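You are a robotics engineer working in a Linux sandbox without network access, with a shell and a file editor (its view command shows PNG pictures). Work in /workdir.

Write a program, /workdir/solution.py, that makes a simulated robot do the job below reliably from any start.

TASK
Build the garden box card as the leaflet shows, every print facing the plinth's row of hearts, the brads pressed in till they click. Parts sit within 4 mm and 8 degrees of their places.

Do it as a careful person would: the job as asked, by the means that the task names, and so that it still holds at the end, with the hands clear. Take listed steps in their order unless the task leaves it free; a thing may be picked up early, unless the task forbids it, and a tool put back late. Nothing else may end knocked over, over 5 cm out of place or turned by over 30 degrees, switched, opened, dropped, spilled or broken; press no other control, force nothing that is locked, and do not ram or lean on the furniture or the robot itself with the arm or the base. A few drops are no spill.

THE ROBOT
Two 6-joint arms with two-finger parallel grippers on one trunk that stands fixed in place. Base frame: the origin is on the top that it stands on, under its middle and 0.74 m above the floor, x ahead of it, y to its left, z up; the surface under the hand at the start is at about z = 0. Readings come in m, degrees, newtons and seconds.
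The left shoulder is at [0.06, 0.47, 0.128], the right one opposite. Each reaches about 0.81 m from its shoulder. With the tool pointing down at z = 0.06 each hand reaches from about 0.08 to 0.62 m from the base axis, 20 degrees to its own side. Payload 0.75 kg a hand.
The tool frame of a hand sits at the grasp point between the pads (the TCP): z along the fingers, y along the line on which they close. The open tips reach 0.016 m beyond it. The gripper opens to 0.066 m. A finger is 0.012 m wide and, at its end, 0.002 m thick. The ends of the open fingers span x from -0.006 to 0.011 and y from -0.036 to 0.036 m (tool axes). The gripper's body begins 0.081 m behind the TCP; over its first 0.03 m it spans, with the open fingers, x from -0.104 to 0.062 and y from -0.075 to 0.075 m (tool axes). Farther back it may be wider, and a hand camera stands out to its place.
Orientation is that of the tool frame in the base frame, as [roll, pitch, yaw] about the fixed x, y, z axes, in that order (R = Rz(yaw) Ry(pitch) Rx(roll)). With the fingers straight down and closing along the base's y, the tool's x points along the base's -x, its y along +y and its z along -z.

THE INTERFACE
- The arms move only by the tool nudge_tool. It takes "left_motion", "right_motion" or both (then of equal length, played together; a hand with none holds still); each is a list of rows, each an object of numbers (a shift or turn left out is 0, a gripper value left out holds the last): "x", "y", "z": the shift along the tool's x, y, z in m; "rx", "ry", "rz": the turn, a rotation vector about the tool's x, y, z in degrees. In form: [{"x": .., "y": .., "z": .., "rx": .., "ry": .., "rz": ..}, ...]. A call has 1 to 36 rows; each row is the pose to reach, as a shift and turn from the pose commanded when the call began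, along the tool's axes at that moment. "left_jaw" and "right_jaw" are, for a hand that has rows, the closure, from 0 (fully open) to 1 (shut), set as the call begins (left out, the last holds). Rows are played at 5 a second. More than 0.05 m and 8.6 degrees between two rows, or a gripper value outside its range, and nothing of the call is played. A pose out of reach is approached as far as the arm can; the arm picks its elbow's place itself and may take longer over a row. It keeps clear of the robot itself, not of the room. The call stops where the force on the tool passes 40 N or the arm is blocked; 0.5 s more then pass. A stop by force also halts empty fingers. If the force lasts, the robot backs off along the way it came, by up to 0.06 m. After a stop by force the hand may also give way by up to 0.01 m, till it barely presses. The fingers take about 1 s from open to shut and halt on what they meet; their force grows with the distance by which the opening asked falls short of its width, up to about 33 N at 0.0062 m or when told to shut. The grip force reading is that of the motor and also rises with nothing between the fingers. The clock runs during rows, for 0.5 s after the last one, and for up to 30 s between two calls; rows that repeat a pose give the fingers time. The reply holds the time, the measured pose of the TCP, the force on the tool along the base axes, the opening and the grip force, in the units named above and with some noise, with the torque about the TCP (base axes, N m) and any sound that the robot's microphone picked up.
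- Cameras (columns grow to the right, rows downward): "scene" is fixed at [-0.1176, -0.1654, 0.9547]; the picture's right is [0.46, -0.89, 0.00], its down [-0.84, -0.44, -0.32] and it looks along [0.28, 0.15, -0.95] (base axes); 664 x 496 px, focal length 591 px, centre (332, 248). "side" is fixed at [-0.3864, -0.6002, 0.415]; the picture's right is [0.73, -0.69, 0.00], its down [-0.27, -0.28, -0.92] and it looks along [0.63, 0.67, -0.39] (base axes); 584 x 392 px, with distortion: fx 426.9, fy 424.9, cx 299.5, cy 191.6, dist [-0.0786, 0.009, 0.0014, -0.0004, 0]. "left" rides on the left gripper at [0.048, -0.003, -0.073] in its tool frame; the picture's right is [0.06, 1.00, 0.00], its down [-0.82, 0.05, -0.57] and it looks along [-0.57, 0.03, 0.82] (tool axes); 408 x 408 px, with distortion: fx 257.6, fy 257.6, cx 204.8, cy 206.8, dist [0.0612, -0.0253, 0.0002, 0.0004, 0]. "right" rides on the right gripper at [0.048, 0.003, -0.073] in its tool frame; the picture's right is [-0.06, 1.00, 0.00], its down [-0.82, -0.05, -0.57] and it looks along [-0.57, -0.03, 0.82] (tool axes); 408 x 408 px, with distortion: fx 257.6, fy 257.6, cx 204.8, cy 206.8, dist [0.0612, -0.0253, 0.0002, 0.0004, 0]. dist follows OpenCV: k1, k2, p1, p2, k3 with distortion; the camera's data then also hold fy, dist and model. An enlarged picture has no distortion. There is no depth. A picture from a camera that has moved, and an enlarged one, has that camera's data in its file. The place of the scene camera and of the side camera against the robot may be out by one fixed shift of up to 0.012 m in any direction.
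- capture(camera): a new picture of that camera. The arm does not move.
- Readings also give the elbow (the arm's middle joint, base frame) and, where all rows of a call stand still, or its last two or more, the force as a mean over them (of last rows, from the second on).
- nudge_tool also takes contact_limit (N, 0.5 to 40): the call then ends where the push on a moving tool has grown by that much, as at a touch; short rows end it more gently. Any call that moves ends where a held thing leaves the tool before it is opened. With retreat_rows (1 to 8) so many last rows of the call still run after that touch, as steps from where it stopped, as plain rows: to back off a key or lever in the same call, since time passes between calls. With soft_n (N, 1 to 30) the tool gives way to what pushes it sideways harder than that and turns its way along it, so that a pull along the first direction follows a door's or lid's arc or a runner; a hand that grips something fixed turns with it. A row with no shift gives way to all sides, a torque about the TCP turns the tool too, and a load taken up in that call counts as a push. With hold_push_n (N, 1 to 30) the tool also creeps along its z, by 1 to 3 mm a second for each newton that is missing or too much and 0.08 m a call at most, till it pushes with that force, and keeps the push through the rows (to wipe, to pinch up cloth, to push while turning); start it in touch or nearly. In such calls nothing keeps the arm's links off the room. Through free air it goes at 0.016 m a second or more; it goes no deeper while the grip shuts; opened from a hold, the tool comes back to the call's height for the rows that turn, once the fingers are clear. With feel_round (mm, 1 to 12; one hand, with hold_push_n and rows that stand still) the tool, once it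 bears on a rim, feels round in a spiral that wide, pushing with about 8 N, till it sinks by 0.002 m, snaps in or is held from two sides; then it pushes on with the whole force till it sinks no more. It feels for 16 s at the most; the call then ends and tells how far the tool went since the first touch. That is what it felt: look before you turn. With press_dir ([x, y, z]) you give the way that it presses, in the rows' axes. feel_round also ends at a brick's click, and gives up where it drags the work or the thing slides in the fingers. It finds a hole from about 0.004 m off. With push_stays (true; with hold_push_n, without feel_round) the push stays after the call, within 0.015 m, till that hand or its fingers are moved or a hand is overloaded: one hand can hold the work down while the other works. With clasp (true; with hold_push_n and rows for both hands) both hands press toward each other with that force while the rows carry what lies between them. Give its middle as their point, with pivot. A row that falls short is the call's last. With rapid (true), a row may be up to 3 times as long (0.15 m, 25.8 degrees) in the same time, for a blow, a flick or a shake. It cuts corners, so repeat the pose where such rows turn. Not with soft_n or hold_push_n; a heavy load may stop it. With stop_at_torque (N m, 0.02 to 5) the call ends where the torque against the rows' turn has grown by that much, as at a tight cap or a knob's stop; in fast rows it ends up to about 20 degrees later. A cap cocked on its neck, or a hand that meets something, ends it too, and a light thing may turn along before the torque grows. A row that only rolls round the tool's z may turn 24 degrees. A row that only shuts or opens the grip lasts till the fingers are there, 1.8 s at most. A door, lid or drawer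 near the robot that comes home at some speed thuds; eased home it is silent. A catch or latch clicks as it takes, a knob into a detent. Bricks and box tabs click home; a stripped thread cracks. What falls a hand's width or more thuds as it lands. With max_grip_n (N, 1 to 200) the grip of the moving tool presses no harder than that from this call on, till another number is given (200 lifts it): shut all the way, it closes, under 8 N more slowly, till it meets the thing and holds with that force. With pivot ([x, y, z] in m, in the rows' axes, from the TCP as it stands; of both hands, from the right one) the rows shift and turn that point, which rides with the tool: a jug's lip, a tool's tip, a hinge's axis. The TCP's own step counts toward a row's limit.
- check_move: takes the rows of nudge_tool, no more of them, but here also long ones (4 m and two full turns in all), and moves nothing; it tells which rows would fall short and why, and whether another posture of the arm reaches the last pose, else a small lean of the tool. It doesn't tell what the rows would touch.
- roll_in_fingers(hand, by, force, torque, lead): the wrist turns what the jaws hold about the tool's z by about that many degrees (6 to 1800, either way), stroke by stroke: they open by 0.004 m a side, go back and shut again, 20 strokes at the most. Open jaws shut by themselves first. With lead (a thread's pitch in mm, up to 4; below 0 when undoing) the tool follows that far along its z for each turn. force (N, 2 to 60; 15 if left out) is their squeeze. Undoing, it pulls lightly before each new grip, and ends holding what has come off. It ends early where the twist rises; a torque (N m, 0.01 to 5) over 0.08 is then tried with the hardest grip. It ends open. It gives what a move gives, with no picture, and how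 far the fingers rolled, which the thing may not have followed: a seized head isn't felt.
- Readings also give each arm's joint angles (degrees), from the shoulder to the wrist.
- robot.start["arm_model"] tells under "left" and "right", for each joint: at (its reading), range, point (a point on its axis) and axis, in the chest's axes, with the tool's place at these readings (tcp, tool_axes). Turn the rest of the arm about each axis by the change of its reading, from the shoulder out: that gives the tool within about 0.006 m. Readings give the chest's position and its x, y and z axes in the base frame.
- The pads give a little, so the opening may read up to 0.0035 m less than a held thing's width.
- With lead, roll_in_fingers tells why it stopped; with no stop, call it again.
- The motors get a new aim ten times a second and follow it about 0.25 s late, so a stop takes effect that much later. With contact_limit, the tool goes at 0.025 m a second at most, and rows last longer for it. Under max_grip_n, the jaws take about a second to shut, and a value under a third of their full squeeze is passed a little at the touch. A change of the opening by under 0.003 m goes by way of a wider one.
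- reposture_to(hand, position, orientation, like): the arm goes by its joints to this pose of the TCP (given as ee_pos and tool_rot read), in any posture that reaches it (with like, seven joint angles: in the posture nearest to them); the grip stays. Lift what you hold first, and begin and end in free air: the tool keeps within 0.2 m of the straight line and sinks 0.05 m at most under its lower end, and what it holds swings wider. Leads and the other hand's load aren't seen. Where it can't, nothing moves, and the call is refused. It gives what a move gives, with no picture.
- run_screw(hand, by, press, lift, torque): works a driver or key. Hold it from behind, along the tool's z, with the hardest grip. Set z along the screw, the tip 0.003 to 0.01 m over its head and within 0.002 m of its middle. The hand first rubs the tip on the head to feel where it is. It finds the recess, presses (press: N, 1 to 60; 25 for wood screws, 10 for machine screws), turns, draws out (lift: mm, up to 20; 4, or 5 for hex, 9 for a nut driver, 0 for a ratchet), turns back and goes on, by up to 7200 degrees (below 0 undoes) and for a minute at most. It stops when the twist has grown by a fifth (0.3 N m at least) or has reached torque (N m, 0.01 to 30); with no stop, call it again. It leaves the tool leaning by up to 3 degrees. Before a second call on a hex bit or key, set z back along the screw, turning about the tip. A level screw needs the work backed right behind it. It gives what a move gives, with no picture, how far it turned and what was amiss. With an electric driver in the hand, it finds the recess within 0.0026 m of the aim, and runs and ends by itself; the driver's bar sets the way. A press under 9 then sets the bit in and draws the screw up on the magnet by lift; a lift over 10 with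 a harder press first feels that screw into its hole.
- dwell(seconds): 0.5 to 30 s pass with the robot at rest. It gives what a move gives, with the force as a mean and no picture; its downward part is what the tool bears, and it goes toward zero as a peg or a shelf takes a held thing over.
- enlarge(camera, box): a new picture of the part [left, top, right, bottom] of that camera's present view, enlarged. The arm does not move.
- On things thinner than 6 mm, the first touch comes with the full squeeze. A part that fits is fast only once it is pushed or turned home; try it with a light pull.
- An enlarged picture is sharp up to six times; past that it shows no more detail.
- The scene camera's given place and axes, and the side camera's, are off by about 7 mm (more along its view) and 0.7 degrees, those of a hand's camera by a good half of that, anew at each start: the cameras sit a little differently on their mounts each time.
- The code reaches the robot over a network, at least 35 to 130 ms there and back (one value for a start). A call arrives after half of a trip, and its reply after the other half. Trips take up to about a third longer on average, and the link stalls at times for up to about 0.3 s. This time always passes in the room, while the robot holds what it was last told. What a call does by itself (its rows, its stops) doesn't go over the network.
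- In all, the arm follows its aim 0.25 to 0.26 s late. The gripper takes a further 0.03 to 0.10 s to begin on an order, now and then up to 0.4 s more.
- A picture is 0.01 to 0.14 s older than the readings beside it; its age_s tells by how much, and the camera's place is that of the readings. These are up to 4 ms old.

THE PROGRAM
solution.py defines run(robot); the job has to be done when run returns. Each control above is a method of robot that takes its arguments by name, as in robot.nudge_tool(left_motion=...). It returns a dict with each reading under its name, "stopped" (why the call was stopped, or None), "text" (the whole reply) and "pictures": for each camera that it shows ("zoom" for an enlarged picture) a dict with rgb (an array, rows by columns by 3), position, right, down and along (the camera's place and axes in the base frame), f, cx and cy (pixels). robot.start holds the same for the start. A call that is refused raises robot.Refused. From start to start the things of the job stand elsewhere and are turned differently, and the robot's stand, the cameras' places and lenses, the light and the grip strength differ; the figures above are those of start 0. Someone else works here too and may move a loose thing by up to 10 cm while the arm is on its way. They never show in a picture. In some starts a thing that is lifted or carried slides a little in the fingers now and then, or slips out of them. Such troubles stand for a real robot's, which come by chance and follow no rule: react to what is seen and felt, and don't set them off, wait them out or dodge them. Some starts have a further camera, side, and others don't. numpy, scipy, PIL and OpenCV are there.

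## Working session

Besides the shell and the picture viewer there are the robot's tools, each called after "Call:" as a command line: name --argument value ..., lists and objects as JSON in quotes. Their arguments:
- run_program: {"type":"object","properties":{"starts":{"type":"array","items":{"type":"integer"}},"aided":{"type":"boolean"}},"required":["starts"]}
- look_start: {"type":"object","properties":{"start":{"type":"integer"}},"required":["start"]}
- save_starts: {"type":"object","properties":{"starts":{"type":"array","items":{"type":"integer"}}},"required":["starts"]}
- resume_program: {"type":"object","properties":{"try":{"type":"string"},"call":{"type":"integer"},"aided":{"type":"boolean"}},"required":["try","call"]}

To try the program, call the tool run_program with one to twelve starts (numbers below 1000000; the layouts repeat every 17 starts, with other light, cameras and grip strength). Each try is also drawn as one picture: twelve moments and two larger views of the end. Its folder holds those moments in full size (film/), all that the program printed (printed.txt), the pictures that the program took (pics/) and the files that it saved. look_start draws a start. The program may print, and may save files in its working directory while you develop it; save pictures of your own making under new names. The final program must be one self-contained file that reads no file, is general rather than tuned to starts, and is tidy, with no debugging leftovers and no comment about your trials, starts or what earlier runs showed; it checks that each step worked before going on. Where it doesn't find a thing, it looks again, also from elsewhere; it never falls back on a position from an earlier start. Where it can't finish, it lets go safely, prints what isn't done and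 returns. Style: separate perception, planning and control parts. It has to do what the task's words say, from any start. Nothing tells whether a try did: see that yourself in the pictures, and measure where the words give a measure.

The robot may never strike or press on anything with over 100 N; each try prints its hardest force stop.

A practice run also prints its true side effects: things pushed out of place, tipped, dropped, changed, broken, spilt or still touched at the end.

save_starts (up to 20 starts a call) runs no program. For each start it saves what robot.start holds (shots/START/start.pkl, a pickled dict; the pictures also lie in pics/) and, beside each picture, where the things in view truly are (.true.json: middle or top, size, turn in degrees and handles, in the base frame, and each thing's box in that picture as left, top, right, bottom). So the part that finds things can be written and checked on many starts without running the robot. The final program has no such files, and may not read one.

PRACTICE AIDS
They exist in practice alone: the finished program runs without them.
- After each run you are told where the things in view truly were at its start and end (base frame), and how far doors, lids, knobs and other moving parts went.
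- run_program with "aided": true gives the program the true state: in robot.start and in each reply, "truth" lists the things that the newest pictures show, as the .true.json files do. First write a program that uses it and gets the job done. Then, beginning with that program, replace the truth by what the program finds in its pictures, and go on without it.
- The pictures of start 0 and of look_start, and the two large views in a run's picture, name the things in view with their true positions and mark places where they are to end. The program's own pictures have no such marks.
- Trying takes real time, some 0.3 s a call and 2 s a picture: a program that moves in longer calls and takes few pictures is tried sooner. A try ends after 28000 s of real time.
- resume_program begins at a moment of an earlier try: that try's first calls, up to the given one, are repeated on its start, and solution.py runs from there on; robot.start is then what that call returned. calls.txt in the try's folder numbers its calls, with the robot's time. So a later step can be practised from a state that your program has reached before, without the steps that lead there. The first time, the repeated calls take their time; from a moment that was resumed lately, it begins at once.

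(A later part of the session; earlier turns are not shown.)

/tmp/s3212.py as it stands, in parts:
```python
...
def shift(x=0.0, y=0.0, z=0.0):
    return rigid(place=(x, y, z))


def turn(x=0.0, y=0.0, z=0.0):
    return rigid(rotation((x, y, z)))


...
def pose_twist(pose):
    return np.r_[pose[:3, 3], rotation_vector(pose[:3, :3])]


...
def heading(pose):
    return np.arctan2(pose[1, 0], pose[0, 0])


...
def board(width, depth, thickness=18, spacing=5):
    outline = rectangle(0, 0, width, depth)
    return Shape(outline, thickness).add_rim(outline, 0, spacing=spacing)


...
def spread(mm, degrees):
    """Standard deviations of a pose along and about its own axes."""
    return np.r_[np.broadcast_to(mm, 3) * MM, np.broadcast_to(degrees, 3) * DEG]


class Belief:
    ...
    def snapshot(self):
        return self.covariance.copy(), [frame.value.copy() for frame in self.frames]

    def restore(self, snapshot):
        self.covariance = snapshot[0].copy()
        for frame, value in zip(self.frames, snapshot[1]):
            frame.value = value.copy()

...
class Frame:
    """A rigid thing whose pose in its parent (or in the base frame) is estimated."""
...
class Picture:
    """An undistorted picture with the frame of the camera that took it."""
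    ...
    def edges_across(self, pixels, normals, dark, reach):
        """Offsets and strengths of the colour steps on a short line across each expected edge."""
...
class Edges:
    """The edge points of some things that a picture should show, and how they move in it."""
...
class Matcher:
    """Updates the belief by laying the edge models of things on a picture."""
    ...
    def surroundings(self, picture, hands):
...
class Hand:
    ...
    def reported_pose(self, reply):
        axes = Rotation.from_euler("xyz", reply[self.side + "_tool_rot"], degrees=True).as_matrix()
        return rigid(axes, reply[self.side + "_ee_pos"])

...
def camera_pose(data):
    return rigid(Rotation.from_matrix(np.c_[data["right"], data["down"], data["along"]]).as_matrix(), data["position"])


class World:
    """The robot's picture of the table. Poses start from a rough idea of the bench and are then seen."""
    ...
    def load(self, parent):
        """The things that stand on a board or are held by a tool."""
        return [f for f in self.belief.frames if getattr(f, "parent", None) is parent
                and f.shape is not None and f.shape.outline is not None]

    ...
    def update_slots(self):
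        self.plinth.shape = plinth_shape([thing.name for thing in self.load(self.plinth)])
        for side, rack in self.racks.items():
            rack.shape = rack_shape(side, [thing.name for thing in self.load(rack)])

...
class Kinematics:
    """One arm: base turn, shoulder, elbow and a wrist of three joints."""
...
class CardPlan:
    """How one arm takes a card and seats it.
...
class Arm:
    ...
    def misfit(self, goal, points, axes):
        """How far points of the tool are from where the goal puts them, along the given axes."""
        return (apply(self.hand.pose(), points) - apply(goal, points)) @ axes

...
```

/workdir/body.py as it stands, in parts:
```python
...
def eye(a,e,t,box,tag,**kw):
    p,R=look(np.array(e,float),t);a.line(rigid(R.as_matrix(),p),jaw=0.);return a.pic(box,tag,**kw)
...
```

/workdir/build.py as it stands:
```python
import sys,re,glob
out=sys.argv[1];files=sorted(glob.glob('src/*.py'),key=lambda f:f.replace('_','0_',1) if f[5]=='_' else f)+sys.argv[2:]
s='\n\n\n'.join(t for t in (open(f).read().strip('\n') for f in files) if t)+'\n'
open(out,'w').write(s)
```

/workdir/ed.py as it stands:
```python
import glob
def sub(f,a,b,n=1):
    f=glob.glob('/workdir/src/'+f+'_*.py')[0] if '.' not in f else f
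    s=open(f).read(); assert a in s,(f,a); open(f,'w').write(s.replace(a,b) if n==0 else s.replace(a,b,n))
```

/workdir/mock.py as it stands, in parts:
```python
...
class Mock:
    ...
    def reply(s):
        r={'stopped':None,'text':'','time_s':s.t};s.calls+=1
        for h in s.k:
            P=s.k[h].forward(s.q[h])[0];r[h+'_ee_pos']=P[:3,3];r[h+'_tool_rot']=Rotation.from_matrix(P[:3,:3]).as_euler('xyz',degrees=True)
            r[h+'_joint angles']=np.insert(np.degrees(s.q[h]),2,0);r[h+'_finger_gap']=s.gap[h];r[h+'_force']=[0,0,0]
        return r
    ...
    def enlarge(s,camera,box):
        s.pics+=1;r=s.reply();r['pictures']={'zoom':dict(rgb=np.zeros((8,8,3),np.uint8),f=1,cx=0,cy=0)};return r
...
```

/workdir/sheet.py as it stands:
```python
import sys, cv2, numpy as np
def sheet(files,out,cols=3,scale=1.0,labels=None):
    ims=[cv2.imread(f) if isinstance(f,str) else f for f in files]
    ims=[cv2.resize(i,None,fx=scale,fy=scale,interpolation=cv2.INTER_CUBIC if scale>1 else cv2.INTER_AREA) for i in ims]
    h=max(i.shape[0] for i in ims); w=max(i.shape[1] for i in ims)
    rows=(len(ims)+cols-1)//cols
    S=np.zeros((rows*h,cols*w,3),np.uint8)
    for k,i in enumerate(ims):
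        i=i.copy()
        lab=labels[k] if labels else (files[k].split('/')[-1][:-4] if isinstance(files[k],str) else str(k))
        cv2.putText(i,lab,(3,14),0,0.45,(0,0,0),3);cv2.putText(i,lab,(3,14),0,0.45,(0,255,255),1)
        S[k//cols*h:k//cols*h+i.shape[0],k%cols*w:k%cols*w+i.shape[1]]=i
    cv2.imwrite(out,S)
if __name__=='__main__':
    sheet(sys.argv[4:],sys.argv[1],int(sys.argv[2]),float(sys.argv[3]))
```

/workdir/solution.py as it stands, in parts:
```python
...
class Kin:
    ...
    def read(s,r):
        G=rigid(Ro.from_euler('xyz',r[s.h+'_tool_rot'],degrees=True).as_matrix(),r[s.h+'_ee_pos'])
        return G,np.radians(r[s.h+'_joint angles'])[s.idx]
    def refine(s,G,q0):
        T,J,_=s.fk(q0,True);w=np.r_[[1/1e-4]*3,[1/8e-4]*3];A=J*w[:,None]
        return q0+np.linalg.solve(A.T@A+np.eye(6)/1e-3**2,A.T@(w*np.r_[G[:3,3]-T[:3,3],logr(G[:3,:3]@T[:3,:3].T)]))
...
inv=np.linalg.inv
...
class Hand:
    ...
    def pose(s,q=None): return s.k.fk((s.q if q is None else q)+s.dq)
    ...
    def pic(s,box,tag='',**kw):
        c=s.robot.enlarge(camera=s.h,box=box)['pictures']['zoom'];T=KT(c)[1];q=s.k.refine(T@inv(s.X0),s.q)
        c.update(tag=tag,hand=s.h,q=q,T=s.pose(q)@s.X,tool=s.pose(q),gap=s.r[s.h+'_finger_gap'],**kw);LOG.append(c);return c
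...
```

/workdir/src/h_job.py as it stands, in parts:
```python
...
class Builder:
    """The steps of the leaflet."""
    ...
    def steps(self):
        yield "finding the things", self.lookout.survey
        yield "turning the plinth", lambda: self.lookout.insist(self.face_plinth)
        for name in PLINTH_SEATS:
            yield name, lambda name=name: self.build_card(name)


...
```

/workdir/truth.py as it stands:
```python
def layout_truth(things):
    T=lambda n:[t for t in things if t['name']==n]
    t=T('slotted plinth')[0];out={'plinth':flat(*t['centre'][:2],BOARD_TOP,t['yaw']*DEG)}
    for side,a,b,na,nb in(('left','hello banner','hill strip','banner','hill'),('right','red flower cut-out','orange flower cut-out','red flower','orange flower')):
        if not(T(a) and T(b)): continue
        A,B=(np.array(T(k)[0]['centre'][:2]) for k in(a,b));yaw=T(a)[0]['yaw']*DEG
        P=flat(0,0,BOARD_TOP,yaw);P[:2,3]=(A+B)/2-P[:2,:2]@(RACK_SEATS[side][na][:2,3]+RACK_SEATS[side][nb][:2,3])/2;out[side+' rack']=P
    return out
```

View /workdir/v/a.png

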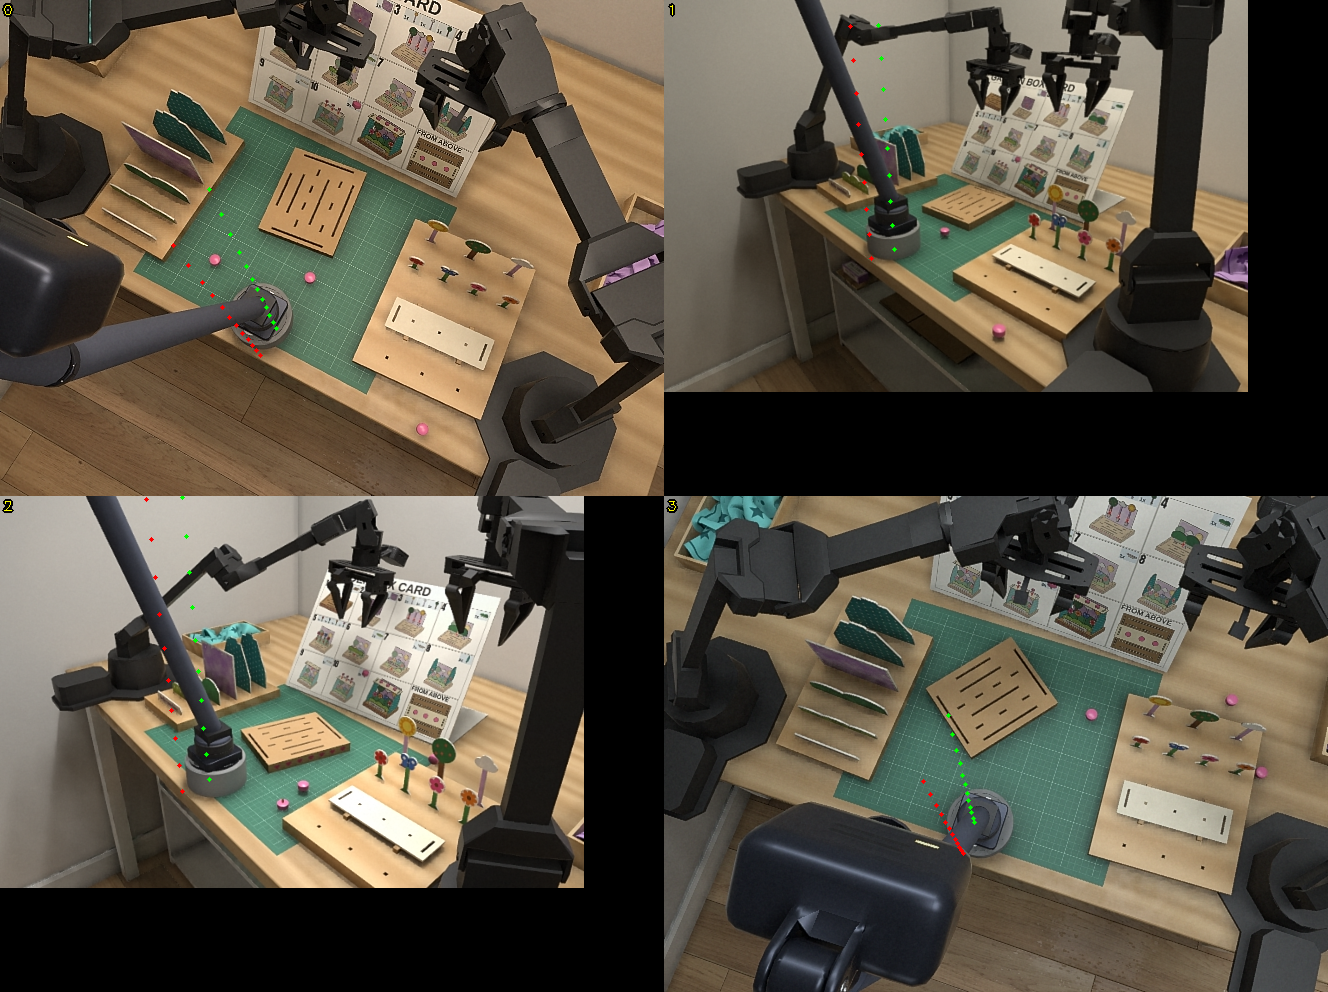

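```bash
cd /workdir; python3 - <<'EOF'
from ed import sub
sub('f','''                 (np.eye(4), (-0.3, -0.036, 0), (0.036, 0.036, 0.6))]           # camera post
''','''                 (shift(z=0.08) @ turn(y=-16 * DEG), (-0.2, -0.024, 0), (0.022, 0.024, 0.6)),     # leaning post
                 (np.eye(4), (-0.4, -0.1, 0.48), (-0.02, 0.1, 0.8)),            # the head on it
                 (np.eye(4), (-0.036, -0.036, 0), (0.036, 0.036, 0.1))]
''')
sub('f','0.014, 0.06)))','0.014, 0.04)))');sub('f','0.05, 0.06)))','0.05, 0.04)))')
EOF
export OMP_NUM_THREADS=1 OPENBLAS_NUM_THREADS=1; python3 mock.py 0 v | tail -n 16; (python3 mock.py 1 2 3 4 5 6 7 8 > /tmp/m1.txt 2>&1 &  python3 mock.py 9 10 11 12 13 14 15 16 > /tmp/m2.txt 2>&1; wait); grep -v "not seated" /tmp/m1.txt /tmp/m2.txt -h
```

```text
    meadow [48.  0. 13.] tilt -10.0 cam -1.0 early 0.004 1.9 seat 0.0 [ 80.  35.  73.  -2.  82. -10.] [ 88.  -2. 130.  -1.  62.  -4.]
      view right [-132.   38.] -> [-132.   38.] 0.35 [107.  -7. 107. -32.  65.  69.]
meadow 27 35 2.7
      view left [170.  58.] -> [170.  58.] 0.25 [ 97. -35. 128. -14.  86.  88.]
    banner [8. 0. 7.] tilt -10.0 cam -1.0 early 0 6.1 seat 0.0 [81. 28. 87. -2. 75. -8.] [ 97.  -8. 138.   1.  60.   4.]
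      view right [-132.   38.] -> [-132.   30.] 0.3 [106. -12. 131. -57.  36. 137.]
banner 26 35 2.5
      view left [170.  58.] -> [170.  58.] 0.25 [ 84. -34. 127. -13.  84.  75.]
    left wall [  0.  -0. 103.] tilt 0.0 cam -1.0 early 0 35.1 seat -90.0 [  70.    2.  105.   -0.   73. -110.] [ 56. -18. 126.  -0.  72. -37.]
      view right [-132.   38.] -> [-132.   38.] 0.3 [ 93.  -5. 115. -29.  36. 102.]
left wall 27 36 2.8
      view left [170.  58.] -> [170.  58.] 0.25 [ 85. -34. 129. -14.  82.  76.]
    right wall [  0.  -0. 103.] tilt 0.0 cam -1.0 early 0 32.1 seat -90.0 [  76.   30.   65.   -0.   86. -104.] [ 48. -13. 121.  -0.  72. -44.]
      view right [-132.   38.] -> [-132.   30.] 0.3 [107. -12. 125. -46.  52.  84.]
right wall 26 40 3.0
layout 0 386 109 533 31
layout 1 388 109 534 32
layout 2 386 109 530 34
layout 3 386 109 534 31
layout 4 392 109 545 34
layout 5 386 109 529 40
layout 6 387 109 529 44
layout 7 389 109 541 45
layout 8 386 109 530 48
layout 9 386 109 537 31
layout 10 395 109 543 30
layout 11 388 109 536 31
layout 12 394 109 538 35
layout 13 395 109 546 38
layout 14 387 109 537 44
layout 15 388 109 543 39
layout 16 386 109 531 42
```

```bash
cd /workdir; df -h . | tail -1; cat > dev.py <<'EOF'
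import pickle, time, traceback, os, copy
def fname(f): return getattr(f, 'name', None) or 'joints ' + str(f.rows.start)
def dump_state(B):
    W = B.world
    return dict(frames=[(fname(f), fname(f.parent) if getattr(f, 'parent', None) else None, f.value.copy()) for f in W.belief.frames],
                cov=W.belief.covariance.copy(), hands={s: (h.joints.reading.copy(), h.gap) for s, h in W.hands.items()},
                arms={s: (a.aim, a.slack.state.copy(), a.slack.covariance.copy()) for s, a in B.arms.items()},
                plans={c.name: dict(p.__dict__) for c, p in B.plans.items()},
                brads=[dict(b.__dict__) for b in getattr(W, 'brads', [])] if False else None)
def load_state(B, S):
    W = B.world; by = {fname(f): f for f in W.belief.frames}; n = len(W.belief.covariance); idx = []; src = []
    for k, (name, parent, value) in enumerate(S['frames']):
        if name not in by: continue
        f = by[name]; f.value = value.copy(); idx += list(range(f.rows.start, f.rows.stop)); src += list(range(6 * k, 6 * k + 6))
        if hasattr(f, 'parent'): f.parent = by[parent] if parent else None
    W.belief.covariance[np.ix_(idx, idx)] = S['cov'][np.ix_(src, src)]
    for s, h in W.hands.items(): h.joints.reading, h.gap = S['hands'][s]
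    for s, a in B.arms.items(): a.aim, a.slack.state, a.slack.covariance = S['arms'][s]
    for name, d in S['plans'].items():
        p = CardPlan.__new__(CardPlan); p.__dict__.update(d); B.plans[by[name]] = p
    W.update_slots()
def overlay(M, pic, things, hands, scale=1.5, gamma=.75):
    e = Edges(pic, things, *M.surroundings(pic, hands)); im = cv2.resize(((pic.rgb[..., ::-1] / 255.) ** gamma * 255).astype(np.uint8), None, fx=scale, fy=scale, interpolation=cv2.INTER_CUBIC)
    if len(e.pixels) == 0: return im
    pl, st = pic.edges_across(e.pixels, e.normals, e.dark, 7); hit = ((abs(pl) < 1.3) & (st > .4)).any(1)
    for p, h in zip(e.pixels, hit): cv2.circle(im, tuple(np.round(((p + .5) * scale - .5) * 8).astype(int).tolist()), 6, (0, 255, 0) if h else (0, 0, 255), -1, cv2.LINE_AA, 3)
    return im
def tw(t): return '[' + ' '.join('%.1f' % v for v in np.asarray(t) / np.repeat((MM, DEG), 3)) + ']'
def mm(t): return '[' + ' '.join('%.1f' % (v / MM) for v in np.ravel(t)) + ']'
class Dev: B = None; calls = 0; t = 0.; last = None; truth = {}; out = None; n = 0; quiet = False; step = ''
def say(*a):
    if Dev.out is None: Dev.out = open('log.txt', 'w')
    print('%4d' % Dev.calls, *a, file=Dev.out, flush=True)
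class Proxy:
    def __init__(s, r, start=None): s.r = r; s.start = start or r.start; s.Refused = r.Refused
    def __getattr__(s, k):
        def call(**kw):
            rep = getattr(s.r, k)(**kw); Dev.calls += 1; Dev.t = rep.get('time_s', Dev.t)
            if 'left_force' in rep: Dev.last = rep
            if rep.get('truth'): Dev.truth = rep['truth']
            if rep.get('stopped'): say('STOPPED', rep['stopped'])
            for l in rep['text'].split('\n'):
                if any(w in l for w in ('sound', 'heard', 'click', 'thud')): say('SOUND', l[:200])
            if Dev.calls < 12: say(k, rep['text'][:600].replace('\n', ' | ')) if k == 'enlarge' and Dev.n == 0 else None
            return rep
        return call
_confirm = World.confirm; _match = Matcher.match; _search = World.search
def match(s, *a):
    Dev.res = _match(s, *a); return Dev.res
Matcher.match = match
def confirm(s, picture, things, needed=0.6, least=25, hidden=True):
    S = dump_state(Dev.B); f = things[0]; c0 = picture.camera.pose(); p0 = f.pose(); v0 = f.value.copy(); t = time.time()
    r = _confirm(s, picture, things, needed, least, hidden); Dev.n += 1
    rel = pose_twist(inv(inv(c0) @ p0) @ inv(picture.camera.pose()) @ f.pose())
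    say('  see', Dev.n, picture.camera.name, '->', f.name, 'OK' if r else 'FAIL', ' '.join('%s%d:%.2f' % (t_.name[:3], n, sh) for t_, (n, sh) in zip(things, Dev.res) if n), 'rel', tw(rel), 'own', tw(pose_twist(inv(v0) @ f.value)), '%.1fs' % (time.time() - t))
    if not Dev.quiet:
        cv2.imwrite('o%03d.jpg' % Dev.n, overlay(s.matcher, picture, things, s.hands.values() if hidden else []), [cv2.IMWRITE_JPEG_QUALITY, 88])
        pickle.dump(dict(S=S, rgb=cv2.imencode('.png', picture.rgb)[1], f=picture.focal, c=picture.centre + .5, cam=picture.camera.name, things=[t_.name for t_ in things]), open('s%03d.pkl' % Dev.n, 'wb'))
    return r
World.confirm = confirm
_settle = Arm.settle
def settle(s, goal, tolerance, points=((0, 0, TIP),), axes=np.eye(3), tries=8):
    c = Dev.calls; e0 = s.misfit(goal, points, axes); _settle(s, goal, tolerance, points, axes, tries)
    say('  settle', s.side, Dev.calls - c, mm(e0), '->', mm(s.misfit(goal, points, axes)))
Arm.settle = settle
_move = Arm.move
def move(s, poses, step=0.01, **o):
    _move(s, poses, step, **o)
    if o.get('touching'): say('  touch', s.side, 'err', mm(s.misfit(poses[-1], ((0, 0, TIP),), np.eye(3))), 'F', Dev.last[s.side + '_force'], 'gap', Dev.last[s.side + '_finger_gap'])
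Arm.move = move
_gap = Arm.set_gap
def set_gap(s, gap, *a, **o):
    g = _gap(s, gap, *a, **o); say('  gap', s.side, mm(gap), mm(g), Dev.last[s.side + '_gripper_force']); return g
Arm.set_gap = set_gap
_se = Builder.seat_error
def seat_error(s, card, seat_pose):
    e = _se(s, card, seat_pose); say('  seat_error', card.name, tw(e)); return e
Builder.seat_error = seat_error
_cp = CardPlan.__init__
def cp(s, planner, card, *a):
    _cp(s, planner, card, *a); U = turn(x=90 * DEG) @ s.grip @ shift(3 * MM, 0, TIP)
    say('  plan', card.name, planner.hand.side, mm(U[:3, 3]), 'tilt', np.degrees(np.arcsin(U[0, 2])).round(), 'early', s.early)
CardPlan.__init__ = cp
def status(B):
    W = B.world; P = W.plinth.pose()
    say('  state plinth', mm(P[:3, 3]), np.degrees(heading(P)).round(1), *['%s %s %s' % (k, np.degrees(h.joints.value).round(1), tw(pose_twist(h.tool.value))) for k, h in W.hands.items()])
    for t in Dev.truth:
        if t['name'] == 'slotted plinth': say('  truth plinth', t['centre'], t['yaw'])
def run(robot):
    start = None
    if RESUME:
        start = pickle.load(open(RESUME[0] + '/start.pkl', 'rb')); S = pickle.load(open(RESUME[0] + '/' + RESUME[1], 'rb')); Dev.calls = S['calls']
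    R = Proxy(robot, start); pickle.dump({k: v for k, v in R.start.items()}, open('start.pkl', 'wb'))
    Dev.B = B = Builder(R); steps = list(STEPS(B) if STEPS else B.steps()); first = 0
    if RESUME: load_state(B, S); first = [n for n, _ in steps].index(S['next'] if len(RESUME) < 3 else RESUME[2])
    t0 = time.time(); done = []
    for index, (name, step) in list(enumerate(steps))[first:]:
        S = dump_state(B); S.update(calls=Dev.calls, next=name); pickle.dump(S, open('ck_%s.pkl' % name.replace(' ', '_'), 'wb'))
        say('==', name, 'sim', round(Dev.t), 'real', round(time.time() - t0)); Dev.step = name
        try: step(); status(B)
        except Exception as e:
            say(traceback.format_exc()); print('FAILED', name, repr(e)); break
    print('end', Dev.calls, round(Dev.t), round(time.time() - t0))
RESUME = None; STEPS = None
EOF
python3 build.py solution.py dev.py; python3 -c "exec(open('solution.py').read())"; nproc
```

```text
/dev/vda        252G  1.7G   80G   3% /
2
```

Call:
run_program --starts '[0,7]' --aided true

```text
start 0: the program ran to its end; ended at 71 s after 30 calls; force stops 0; side effects: none; picture: runs/012_start0/film.png
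truly, at the start (base frame, m): slotted plinth middle [0.22, 0.023, 0.009], turned -174.0 degrees; sky panel middle [0.158, 0.27, 0.065], turned -92.0 degrees; tree cut-out middle [0.246, -0.258, 0.057], turned -87.0 degrees; cloud cut-out middle [0.249, -0.328, 0.058], turned -87.0 degrees; sun cut-out middle [0.242, -0.188, 0.062], turned -87.0 degrees; hill strip middle [0.117, 0.271, 0.038], turned -92.0 degrees; pink flower cut-out middle [0.193, -0.287, 0.041], turned -87.0 degrees; orange flower cut-out middle [0.196, -0.339, 0.044], turned -87.0 degrees; butterfly cut-out middle [0.191, -0.235, 0.047], turned -87.0 degrees; red flower cut-out middle [0.188, -0.183, 0.039], turned -87.0 degrees; meadow strip middle [0.075, 0.273, 0.028], turned -92.0 degrees; hello banner middle [0.033, 0.274, 0.022], turned -92.0 degrees; dotted side wall middle [0.201, 0.268, 0.071], turned -92.0 degrees; dotted side wall middle [0.243, 0.266, 0.071], turned -92.0 degrees; roof strip middle [0.106, -0.265, 0.03], turned -87.0 degrees; pink brad middle [0.049, 0.119, 0.009], turned -52.0 degrees
truly, at the end (base frame, m): slotted plinth middle [0.22, 0.023, 0.009], turned -174.0 degrees; sky panel middle [0.158, 0.27, 0.065], turned -92.0 degrees; tree cut-out middle [0.246, -0.258, 0.057], turned -87.0 degrees; cloud cut-out middle [0.249, -0.328, 0.058], turned -87.0 degrees; sun cut-out middle [0.242, -0.188, 0.062], turned -87.0 degrees; hill strip middle [0.117, 0.271, 0.038], turned -92.0 degrees; pink flower cut-out middle [0.193, -0.287, 0.041], turned -87.0 degrees; orange flower cut-out middle [0.196, -0.339, 0.044], turned -87.0 degrees; butterfly cut-out middle [0.191, -0.235, 0.047], turned -87.0 degrees; red flower cut-out middle [0.188, -0.183, 0.039],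 turned -87.0 degrees; meadow strip middle [0.075, 0.273, 0.028], turned -92.0 degrees; hello banner middle [0.033, 0.274, 0.022], turned -92.0 degrees; dotted side wall middle [0.201, 0.268, 0.071], turned -92.0 degrees; dotted side wall middle [0.243, 0.266, 0.071], turned -92.0 degrees; roof strip middle [0.106, -0.265, 0.03], turned -87.0 degrees; pink brad middle [0.049, 0.119, 0.009], turned -52.0 degrees
FAILED finding the things Trouble('the easel cannot be found')
end 30 71 84

start 7: the program ran to its end; ended at 70 s after 30 calls; force stops 0; side effects: none; picture: runs/012_start7/film.png
truly, at the start (base frame, m): slotted plinth middle [0.201, 0.049, 0.009], turned 141.0 degrees; sky panel middle [0.162, 0.258, 0.065], turned -93.0 degrees; tree cut-out middle [0.249, -0.268, 0.057], turned -88.0 degrees; cloud cut-out middle [0.251, -0.338, 0.058], turned -88.0 degrees; sun cut-out middle [0.246, -0.198, 0.062], turned -88.0 degrees; hill strip middle [0.122, 0.26, 0.038], turned -93.0 degrees; pink flower cut-out middle [0.196, -0.296, 0.041], turned -88.0 degrees; orange flower cut-out middle [0.198, -0.348, 0.044], turned -88.0 degrees; butterfly cut-out middle [0.194, -0.244, 0.047], turned -88.0 degrees; red flower cut-out middle [0.192, -0.192, 0.039], turned -88.0 degrees; meadow strip middle [0.08, 0.262, 0.028], turned -93.0 degrees; hello banner middle [0.038, 0.265, 0.022], turned -93.0 degrees; dotted side wall middle [0.206, 0.256, 0.071], turned -93.0 degrees; dotted side wall middle [0.248, 0.253, 0.071], turned -93.0 degrees; roof strip middle [0.109, -0.273, 0.03], turned -88.0 degrees; pink brad middle [0.222, -0.112, 0.009], turned -76.0 degrees
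truly, at the end (base frame, m): slotted plinth middle [0.201, 0.049, 0.009], turned 141.0 degrees; sky panel middle [0.162, 0.258, 0.065], turned -93.0 degrees; tree cut-out middle [0.249, -0.268, 0.057], turned -88.0 degrees; cloud cut-out middle [0.251, -0.338, 0.058], turned -88.0 degrees; sun cut-out middle [0.246, -0.198, 0.062], turned -88.0 degrees; hill strip middle [0.122, 0.26, 0.038], turned -93.0 degrees; pink flower cut-out middle [0.196, -0.296, 0.041], turned -88.0 degrees; orange flower cut-out middle [0.198, -0.348, 0.044], turned -88.0 degrees; butterfly cut-out middle [0.194, -0.244, 0.047], turned -88.0 degrees; red flower cut-out middle [0.192, -0.192, 0.039], turned -88.0 degrees; meadow strip middle [0.08, 0.262, 0.028], turned -93.0 degrees; hello banner middle [0.038, 0.265, 0.022], turned -93.0 degrees; dotted side wall middle [0.206, 0.256, 0.071], turned -93.0 degrees; dotted side wall middle [0.248, 0.253, 0.071], turned -93.0 degrees; roof strip middle [0.109, -0.273, 0.03], turned -88.0 degrees; pink brad middle [0.222, -0.112, 0.009], turned -76.0 degrees
FAILED finding the things Trouble('the easel cannot be found')
end 30 70 85
```

```bash
cd /workdir; ls runs/012_start0 | head -50 | tr '\n' ' '; cut -c1-260 runs/012_start0/log.txt | head -30; cut -c1-260 runs/012_start7/log.txt | head -20
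```

```text
calls.txt ck_finding_the_things.pkl film film.png log.txt o001.jpg o002.jpg o003.jpg o004.jpg o005.jpg o006.jpg o007.jpg o008.jpg o009.jpg o010.jpg o011.jpg o012.jpg o013.jpg o014.jpg o015.jpg o016.jpg o017.jpg o018.jpg o019.jpg o020.jpg o021.jpg o022.jpg pics printed.txt s001.pkl s002.pkl s003.pkl s004.pkl s005.pkl s006.pkl s007.pkl s008.pkl s009.pkl s010.pkl s011.pkl s012.pkl s013.pkl s014.pkl s015.pkl s016.pkl s017.pkl s018.pkl s019.pkl s020.pkl s021.pkl    0 == finding the things sim 0 real 0
   5 enlarge 3.16 times; it has an f, cx and cy of its own
   5   see 1 scene -> plinth OK pli903:0.86 rel [-0.7 -1.2 -4.8 -0.4 -0.1 -0.1] own [-2.1 4.7 -0.0 -0.0 0.0 -0.1] 0.2s
   5   see 2 scene -> plinth OK pli903:0.86 rel [6.5 3.1 -4.8 -0.4 -0.1 -0.5] own [5.0 8.8 -0.0 -0.0 0.0 -0.5] 0.2s
   5   see 3 scene -> plinth OK pli903:0.86 rel [9.9 2.7 -4.8 -0.4 -0.1 0.7] own [8.0 8.5 -0.0 -0.0 0.0 0.7] 0.2s
   5   see 4 scene -> plinth FAIL pli903:0.56 rel [-0.0 -0.0 0.0 0.0 0.0 0.0] own [-0.0 -0.0 0.0 -0.0 0.0 0.0] 0.2s
   6   see 5 scene -> left rack OK lef131:0.93 ban83:0.99 mea136:1.00 hil150:1.00 sky177:0.94 lef246:0.98 rig235:0.95 rel [-1.4 0.9 -0.0 0.1 0.3 0.0] own [2.6 -0.3 -0.1 -0.0 0.0 0.0] 0.2s
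   6   see 6 scene -> left rack OK lef131:0.94 ban83:0.99 mea136:1.00 hil150:1.00 sky177:0.95 lef246:0.98 rig235:0.95 rel [-3.5 -3.1 -0.0 0.1 0.3 0.8] own [1.0 -3.4 -0.1 -0.0 0.0 0.7] 0.3s
   6   see 7 scene -> left rack OK lef131:0.93 ban83:0.99 mea136:1.00 hil150:1.00 sky177:0.94 lef246:0.98 rig235:0.95 rel [1.1 5.0 -0.0 0.1 0.3 -0.6] own [4.7 3.0 -0.1 -0.0 0.0 -0.5] 0.2s
   7   see 8 scene -> right rack OK rig192:1.00 red109:0.90 but157:0.98 pin126:0.85 ora135:0.81 sun164:0.98 tre181:0.94 clo190:0.98 roo188:1.00 rel [-1.0 1.0 1.8 0.0 -0.2 0.2] own [-3.1 1.0 0.2 0.0 -0.0 0.2] 0.5s
   7   see 9 scene -> right rack OK rig192:1.00 red109:0.90 but157:0.97 pin126:0.85 ora135:0.81 sun164:0.98 tre181:0.94 clo190:0.97 roo188:1.00 rel [0.6 -0.2 1.7 0.0 -0.2 -0.4] own [-1.7 -0.0 0.2 0.0 -0.0 -0.4] 0.3s
   7   see 10 scene -> right rack OK rig192:1.00 red109:0.90 but157:0.98 pin126:0.84 ora135:0.81 sun164:0.98 tre181:0.94 clo190:0.98 roo188:1.00 rel [-2.5 3.0 1.8 0.0 -0.2 1.0] own [-4.2 2.7 0.2 0.0 -0.0 0.9] 0.4s
   8   see 11 scene -> easel FAIL lea72:0.93 rel [0.0 -0.0 0.0 0.0 0.0 0.0] own [-0.0 0.0 0.0 0.0 0.0 0.0] 0.1s
   8   see 12 scene -> easel FAIL lea75:0.92 rel [0.0 0.0 0.0 0.0 0.0 0.0] own [0.0 0.0 0.0 0.0 0.0 0.0] 0.1s
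   8   see 13 scene -> easel FAIL lea72:0.93 rel [0.0 0.0 -0.0 0.0 -0.0 -0.0] own [-0.0 0.0 0.0 0.0 0.0 0.0] 0.1s
   9   see 14 side -> easel FAIL lea67:0.99 rel [0.0 0.0 0.0 -0.0 -0.0 0.0] own [-0.0 0.0 0.0 0.0 0.0 -0.0] 0.1s
   9   see 15 side -> easel FAIL lea67:0.99 rel [-0.0 0.0 0.0 0.0 0.0 -0.0] own [-0.0 0.0 0.0 0.0 0.0 0.0] 0.1s
   9   see 16 side -> easel FAIL lea64:1.00 rel [0.0 0.0 0.0 0.0 0.0 -0.0] own [0.0 0.0 0.0 0.0 0.0 0.0] 0.1s
  12   see 17 scene -> easel FAIL lea72:0.96 rel [0.0 0.0 0.0 0.0 0.0 0.0] own [-0.0 0.0 0.0 0.0 0.0 -0.0] 0.1s
  12   see 18 scene -> easel FAIL lea72:0.96 rel [0.0 0.0 -0.0 0.0 0.0 -0.0] own [0.0 0.0 0.0 0.0 0.0 -0.0] 0.1s
  12   see 19 scene -> easel FAIL lea72:0.94 rel [0.0 -0.0 0.0 0.0 -0.0 0.0] own [0.0 0.0 0.0 0.0 0.0 -0.0] 0.1s
  20   see 20 left -> easel FAIL lea47:0.83 rel [0.0 0.0 0.0 0.0 -0.0 0.0] own [0.0 0.0 0.0 0.0 0.0 0.0] 0.1s
  20   see 21 left -> easel FAIL lea43:0.95 rel [0.0 0.0 -0.0 0.0 0.0 0.0] own [-0.0 0.0 0.0 0.0 0.0 -0.0] 0.1s
  20   see 22 left -> easel FAIL lea40:0.82 rel [0.0 0.0 0.0 0.0 -0.0 -0.0] own [-0.0 0.0 0.0 0.0 0.0 -0.0] 0.1s
  30 Traceback (most recent call last):
  File "solution.py", line 1706, in run
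    try: step(); status(B)
         ~~~~^^
  File "solution.py", line 1433, in survey
    self.find(thing, 8, spread((15, 15, 0), 0))
   0 == finding the things sim 0 real 0
   5 enlarge 3.07 times; it has an f, cx and cy of its own
   5   see 1 scene -> plinth OK pli903:0.92 rel [6.3 6.1 -10.0 0.2 0.2 0.4] own [8.6 2.7 -0.0 -0.0 0.0 0.4] 0.2s
   5   see 2 scene -> plinth OK pli903:0.92 rel [5.5 5.5 -10.0 0.2 0.2 -0.3] own [7.9 2.0 -0.0 -0.0 0.0 -0.3] 0.2s
   5   see 3 scene -> plinth OK pli903:0.92 rel [15.4 18.7 -10.0 0.2 0.1 0.8] own [17.3 14.9 -0.0 -0.0 0.0 0.8] 0.2s
   5   see 4 scene -> plinth OK pli903:0.92 rel [15.0 19.1 -10.0 0.2 0.1 -1.1] own [17.0 15.1 -0.0 -0.0 0.0 -1.1] 0.2s
   6   see 5 scene -> left rack OK lef140:0.96 ban83:0.95 mea136:0.99 hil150:0.99 sky177:0.88 lef246:0.96 rig245:0.91 rel [2.1 2.5 -0.6 0.2 0.2 -0.2] own [4.0 -1.1 -0.1 0.0 0.0 -0.2] 0.2s
   6   see 6 scene -> left rack OK lef140:0.95 ban83:0.95 mea136:0.99 hil150:0.99 sky177:0.85 lef246:0.96 rig245:0.91 rel [0.6 -0.7 -0.6 0.2 0.2 0.6] own [2.9 -3.7 -0.1 0.0 0.0 0.5] 0.2s
   6   see 7 scene -> left rack OK lef140:0.95 ban83:0.95 mea136:0.99 hil150:0.99 sky177:0.82 lef246:0.96 rig245:0.91 rel [4.0 5.8 -0.6 0.2 0.1 -0.8] own [5.4 1.6 -0.1 0.0 0.0 -0.7] 0.2s
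   7   see 8 scene -> right rack OK rig190:1.00 red120:0.87 but158:0.85 pin125:0.82 ora135:0.81 sun194:0.95 tre181:0.84 clo191:0.88 roo188:1.00 rel [1.3 0.6 1.8 0.1 -0.2 0.1] own [-1.3 -0.1 0.2 0.0 -0.0 0.1] 0.5s
   7   see 9 scene -> right rack OK rig190:1.00 red120:0.87 but158:0.85 pin125:0.82 ora135:0.81 sun194:0.95 tre181:0.83 clo191:0.87 roo188:1.00 rel [3.0 -1.2 1.8 0.1 -0.2 -0.6] own [0.1 -1.5 0.2 0.0 -0.0 -0.6] 0.5s
   7   see 10 scene -> right rack OK rig190:1.00 red120:0.87 but158:0.85 pin125:0.82 ora135:0.82 sun194:0.95 tre181:0.84 clo191:0.88 roo188:1.00 rel [0.1 2.8 1.8 0.1 -0.2 1.1] own [-2.2 1.7 0.2 0.0 -0.0 1.0] 0.6s
   8   see 11 scene -> easel FAIL lea67:1.00 rel [0.0 -0.0 0.0 0.0 -0.0 0.0] own [0.0 0.0 0.0 0.0 0.0 0.0] 0.1s
   8   see 12 scene -> easel FAIL lea67:1.00 rel [0.0 0.0 -0.0 -0.0 0.0 -0.0] own [0.0 0.0 0.0 0.0 0.0 0.0] 0.1s
   8   see 13 scene -> easel FAIL lea67:1.00 rel [0.0 -0.0 0.0 0.0 0.0 0.0] own [0.0 -0.0 0.0 0.0 0.0 0.0] 0.1s
   9   see 14 side -> easel FAIL lea70:1.00 rel [-0.0 -0.0 -0.0 0.0 -0.0 -0.0] own [0.0 -0.0 0.0 0.0 0.0 -0.0] 0.1s
   9   see 15 side -> easel FAIL lea70:0.93 rel [-0.0 0.0 0.0 0.0 -0.0 -0.0] own [0.0 0.0 0.0 0.0 0.0 0.0] 0.1s
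   9   see 16 side -> easel FAIL lea70:1.00 rel [0.0 0.0 0.0 -0.0 -0.0 -0.0] own [0.0 0.0 0.0 0.0 0.0 0.0] 0.1s
  12   see 17 scene -> easel FAIL lea67:1.00 rel [-0.0 0.0 -0.0 0.0 0.0 0.0] own [0.0 0.0 0.0 0.0 0.0 0.0] 0.1s
  12   see 18 scene -> easel FAIL lea67:1.00 rel [-0.0 0.0 0.0 0.0 -0.0 0.0] own [-0.0 0.0 0.0 0.0 0.0 0.0] 0.1s
```

```bash
cd /workdir; python3 - <<'EOF'
from ed import sub
sub('d','''        mount = inv(self.reported_pose(start)) @ camera_pose(start["pictures"][side])
        self.camera = Frame(belief, side, self.tool, mount,''','''        self.mount = inv(self.reported_pose(start)) @ camera_pose(start["pictures"][side])
        self.camera = Frame(belief, side, self.tool, self.mount,''')
sub('d','''        angles = np.radians(reply[self.side + "_joint angles"])[Kinematics.MOVING]
        angles = self.kinematics.refine(self.reported_pose(reply), angles, 0.8)
''','''        self.gap = reply[self.side + "_finger_gap"]
        self.note(self.reported_pose(reply), np.radians(reply[self.side + "_joint angles"])[Kinematics.MOVING])

    def note(self, reported_pose, angles):
        angles = self.kinematics.refine(reported_pose, angles, 0.8)
''')
sub('d','''        self.joints.reading, self.gap = angles, reply[self.side + "_finger_gap"]''','''        self.joints.reading = angles''')
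sub('g','''    reply = robot.enlarge(camera=camera.name, box=np.clip(np.r_[corner, corner + extent], 0, np.r_[size, size]).tolist())
    for hand in world.hands.values():
        if hand.side + "_ee_pos" in reply:
            hand.read(reply)
    return Picture(reply["pictures"]["zoom"], camera)''','''    box = np.clip(np.r_[corner, corner + extent], 0, np.r_[size, size])
    data = robot.enlarge(camera=camera.name, box=box.tolist())["pictures"]["zoom"]
    if camera.name in world.hands:
        hand = world.hands[camera.name]
        hand.note(camera_pose(data) @ inv(hand.mount), hand.angles)
    return Picture(data, camera)''')
sub('b','return board(420, 298, 4, 10)','return board(420, 298, 4, 5)')
sub('d','self.hands.values(), yaws)[:4]:','self.hands.values(), yaws)[:4]:')
sub('d','''            if share > best_share:
                best_share, best = share, self.belief.snapshot()
            self.belief.restore(before)
''','''            if share > best_share:
                best_share, best = share, self.belief.snapshot()
            self.belief.restore(before)
            if share > 0.85:
                break
''')
EOF
python3 sheet.py v/a.png 2 0.75 runs/012_start0/o001.jpg runs/012_start0/o005.jpg runs/012_start0/o008.jpg runs/012_start0/o011.jpg;python3 build.py solution.py dev.py
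```

```text
(no output)
```

View /workdir/v/a.png

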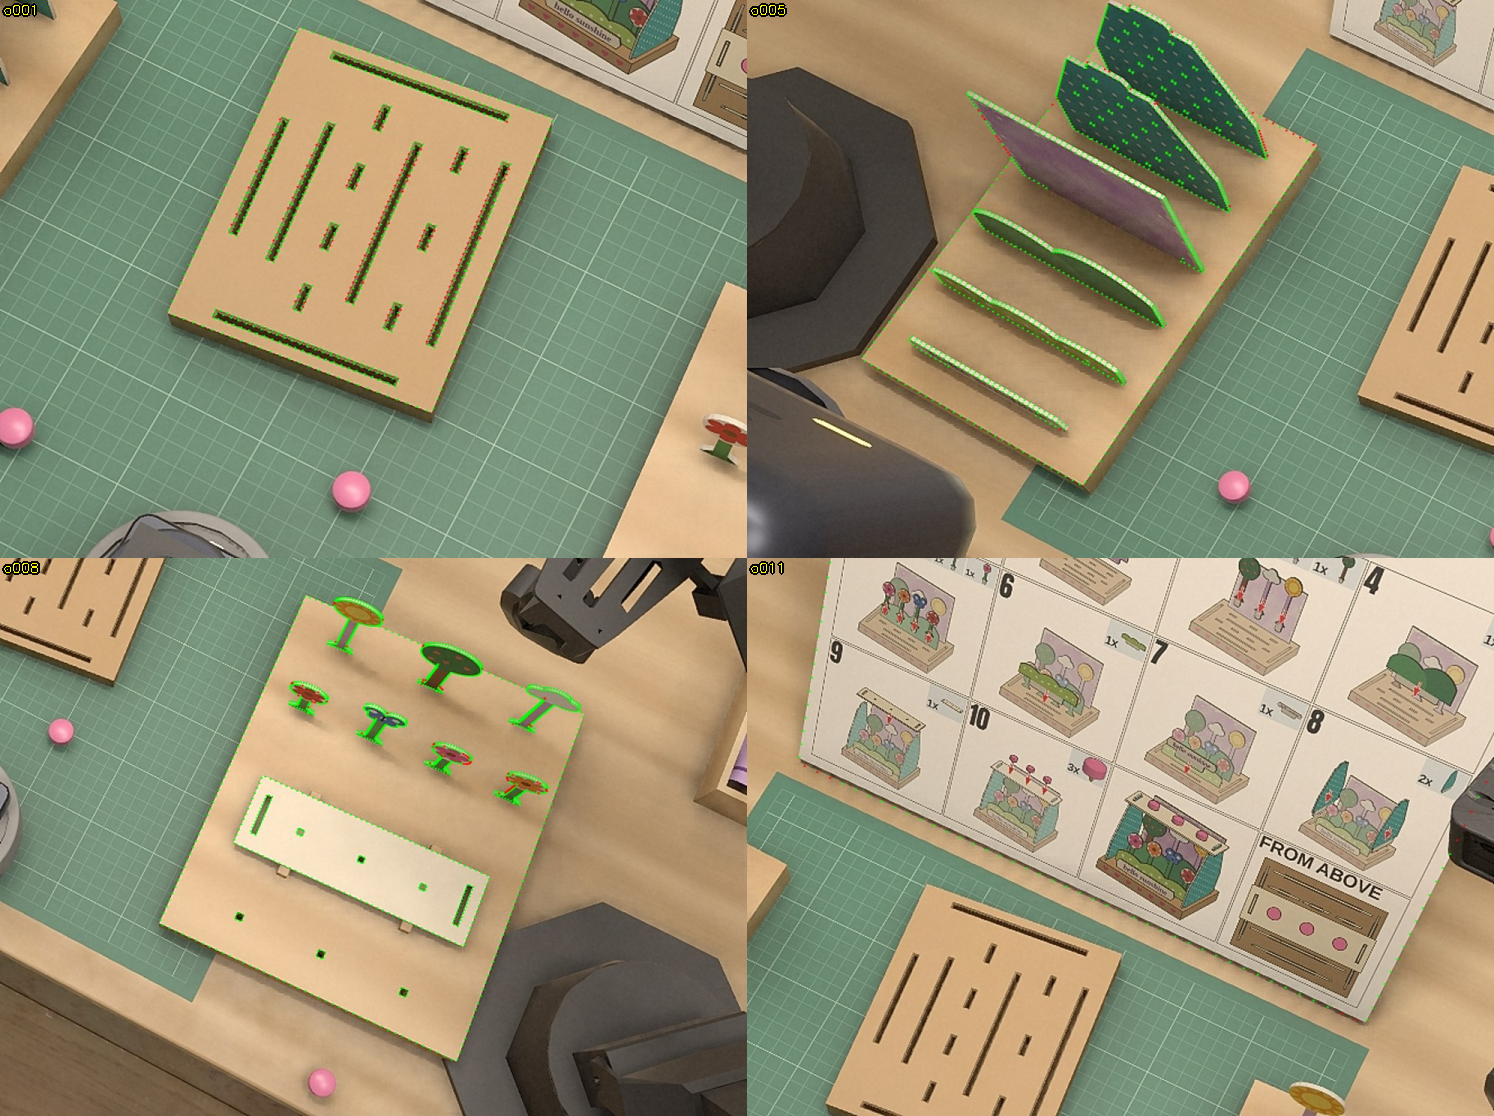

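```bash
cd /workdir; python3 - <<'EOF'
from ed import sub
sub('d','shift(y=0.149), spread(1, 0.3),','shift(y=0.149), spread(2, 0.8),')
EOF
python3 build.py solution.py dev.py
```

```text
(no output)
```

Call:
run_program --starts '[0,7]' --aided true

```text
start 0: the program ran to its end; ended at 729 s after 467 calls; force stops 0; side effects: none; picture: runs/013_start0/film.png
truly, at the start (base frame, m): slotted plinth middle [0.22, 0.023, 0.009], turned -174.0 degrees; sky panel middle [0.158, 0.27, 0.065], turned -92.0 degrees; tree cut-out middle [0.246, -0.258, 0.057], turned -87.0 degrees; cloud cut-out middle [0.249, -0.328, 0.058], turned -87.0 degrees; sun cut-out middle [0.242, -0.188, 0.062], turned -87.0 degrees; hill strip middle [0.117, 0.271, 0.038], turned -92.0 degrees; pink flower cut-out middle [0.193, -0.287, 0.041], turned -87.0 degrees; orange flower cut-out middle [0.196, -0.339, 0.044], turned -87.0 degrees; butterfly cut-out middle [0.191, -0.235, 0.047], turned -87.0 degrees; red flower cut-out middle [0.188, -0.183, 0.039], turned -87.0 degrees; meadow strip middle [0.075, 0.273, 0.028], turned -92.0 degrees; hello banner middle [0.033, 0.274, 0.022], turned -92.0 degrees; dotted side wall middle [0.201, 0.268, 0.071], turned -92.0 degrees; dotted side wall middle [0.243, 0.266, 0.071], turned -92.0 degrees; roof strip middle [0.106, -0.265, 0.03], turned -87.0 degrees; pink brad middle [0.049, 0.119, 0.009], turned -52.0 degrees
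truly, at the end (base frame, m): slotted plinth middle [0.191, 0.059, 0.009], turned -89.0 degrees; sky panel middle [0.248, 0.06, 0.063], turned -89.0 degrees; tree cut-out middle [0.223, 0.104, 0.055], turned -89.0 degrees; cloud cut-out middle [0.224, 0.06, 0.056], turned -89.0 degrees; sun cut-out middle [0.224, 0.016, 0.06], turned -89.0 degrees; hill strip middle [0.201, 0.059, 0.036], turned -89.0 degrees; pink flower cut-out middle [0.179, 0.109, 0.039], turned -89.0 degrees; orange flower cut-out middle [0.179, 0.076, 0.042], turned -89.0 degrees; butterfly cut-out middle [0.18, 0.042, 0.045], turned -89.0 degrees; red flower cut-out middle [0.181, 0.008, 0.037], turned -89.0 degrees; meadow strip middle [0.158, 0.058, 0.026], turned -89.0 degrees; hello banner middle [0.136, 0.058, 0.02], turned -89.0 degrees; dotted side wall middle [0.189, 0.133, 0.069], turned -179.0 degrees; dotted side wall middle [0.191, -0.015, 0.069], turned -179.0 degrees; roof strip middle [0.106, -0.265, 0.03], turned -87.0 degrees; pink brad middle [0.049, 0.119, 0.009], turned -52.0 degrees
end 467 729 1016

start 7: the program ran to its end; ended at 70 s after 38 calls; force stops 0; side effects: none; picture: runs/013_start7/film.png
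truly, at the start (base frame, m): slotted plinth middle [0.201, 0.049, 0.009], turned 141.0 degrees; sky panel middle [0.162, 0.258, 0.065], turned -93.0 degrees; tree cut-out middle [0.249, -0.268, 0.057], turned -88.0 degrees; cloud cut-out middle [0.251, -0.338, 0.058], turned -88.0 degrees; sun cut-out middle [0.246, -0.198, 0.062], turned -88.0 degrees; hill strip middle [0.122, 0.26, 0.038], turned -93.0 degrees; pink flower cut-out middle [0.196, -0.296, 0.041], turned -88.0 degrees; orange flower cut-out middle [0.198, -0.348, 0.044], turned -88.0 degrees; butterfly cut-out middle [0.194, -0.244, 0.047], turned -88.0 degrees; red flower cut-out middle [0.192, -0.192, 0.039], turned -88.0 degrees; meadow strip middle [0.08, 0.262, 0.028], turned -93.0 degrees; hello banner middle [0.038, 0.265, 0.022], turned -93.0 degrees; dotted side wall middle [0.206, 0.256, 0.071], turned -93.0 degrees; dotted side wall middle [0.248, 0.253, 0.071], turned -93.0 degrees; roof strip middle [0.109, -0.273, 0.03], turned -88.0 degrees; pink brad middle [0.222, -0.112, 0.009], turned -76.0 degrees
truly, at the end (base frame, m): slotted plinth middle [0.151, 0.041, 0.009], turned 135.0 degrees; sky panel middle [0.162, 0.258, 0.065], turned -93.0 degrees; tree cut-out middle [0.249, -0.268, 0.057], turned -88.0 degrees; cloud cut-out middle [0.251, -0.338, 0.058], turned -88.0 degrees; sun cut-out middle [0.246, -0.198, 0.062], turned -88.0 degrees; hill strip middle [0.122, 0.26, 0.038], turned -93.0 degrees; pink flower cut-out middle [0.196, -0.296, 0.041], turned -88.0 degrees; orange flower cut-out middle [0.198, -0.348, 0.044], turned -88.0 degrees; butterfly cut-out middle [0.194, -0.244, 0.047], turned -88.0 degrees; red flower cut-out middle [0.192, -0.192, 0.039],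 turned -88.0 degrees; meadow strip middle [0.08, 0.262, 0.028], turned -93.0 degrees; hello banner middle [0.038, 0.265, 0.022], turned -93.0 degrees; dotted side wall middle [0.206, 0.256, 0.071], turned -93.0 degrees; dotted side wall middle [0.248, 0.253, 0.071], turned -93.0 degrees; roof strip middle [0.109, -0.273, 0.03], turned -88.0 degrees; pink brad middle [0.222, -0.112, 0.009], turned -76.0 degrees
FAILED turning the plinth Interrupted('stopped in row 1 (left hand): the held thing left the tool; the commanded pose is now the measured one')
end 38 70 96
```

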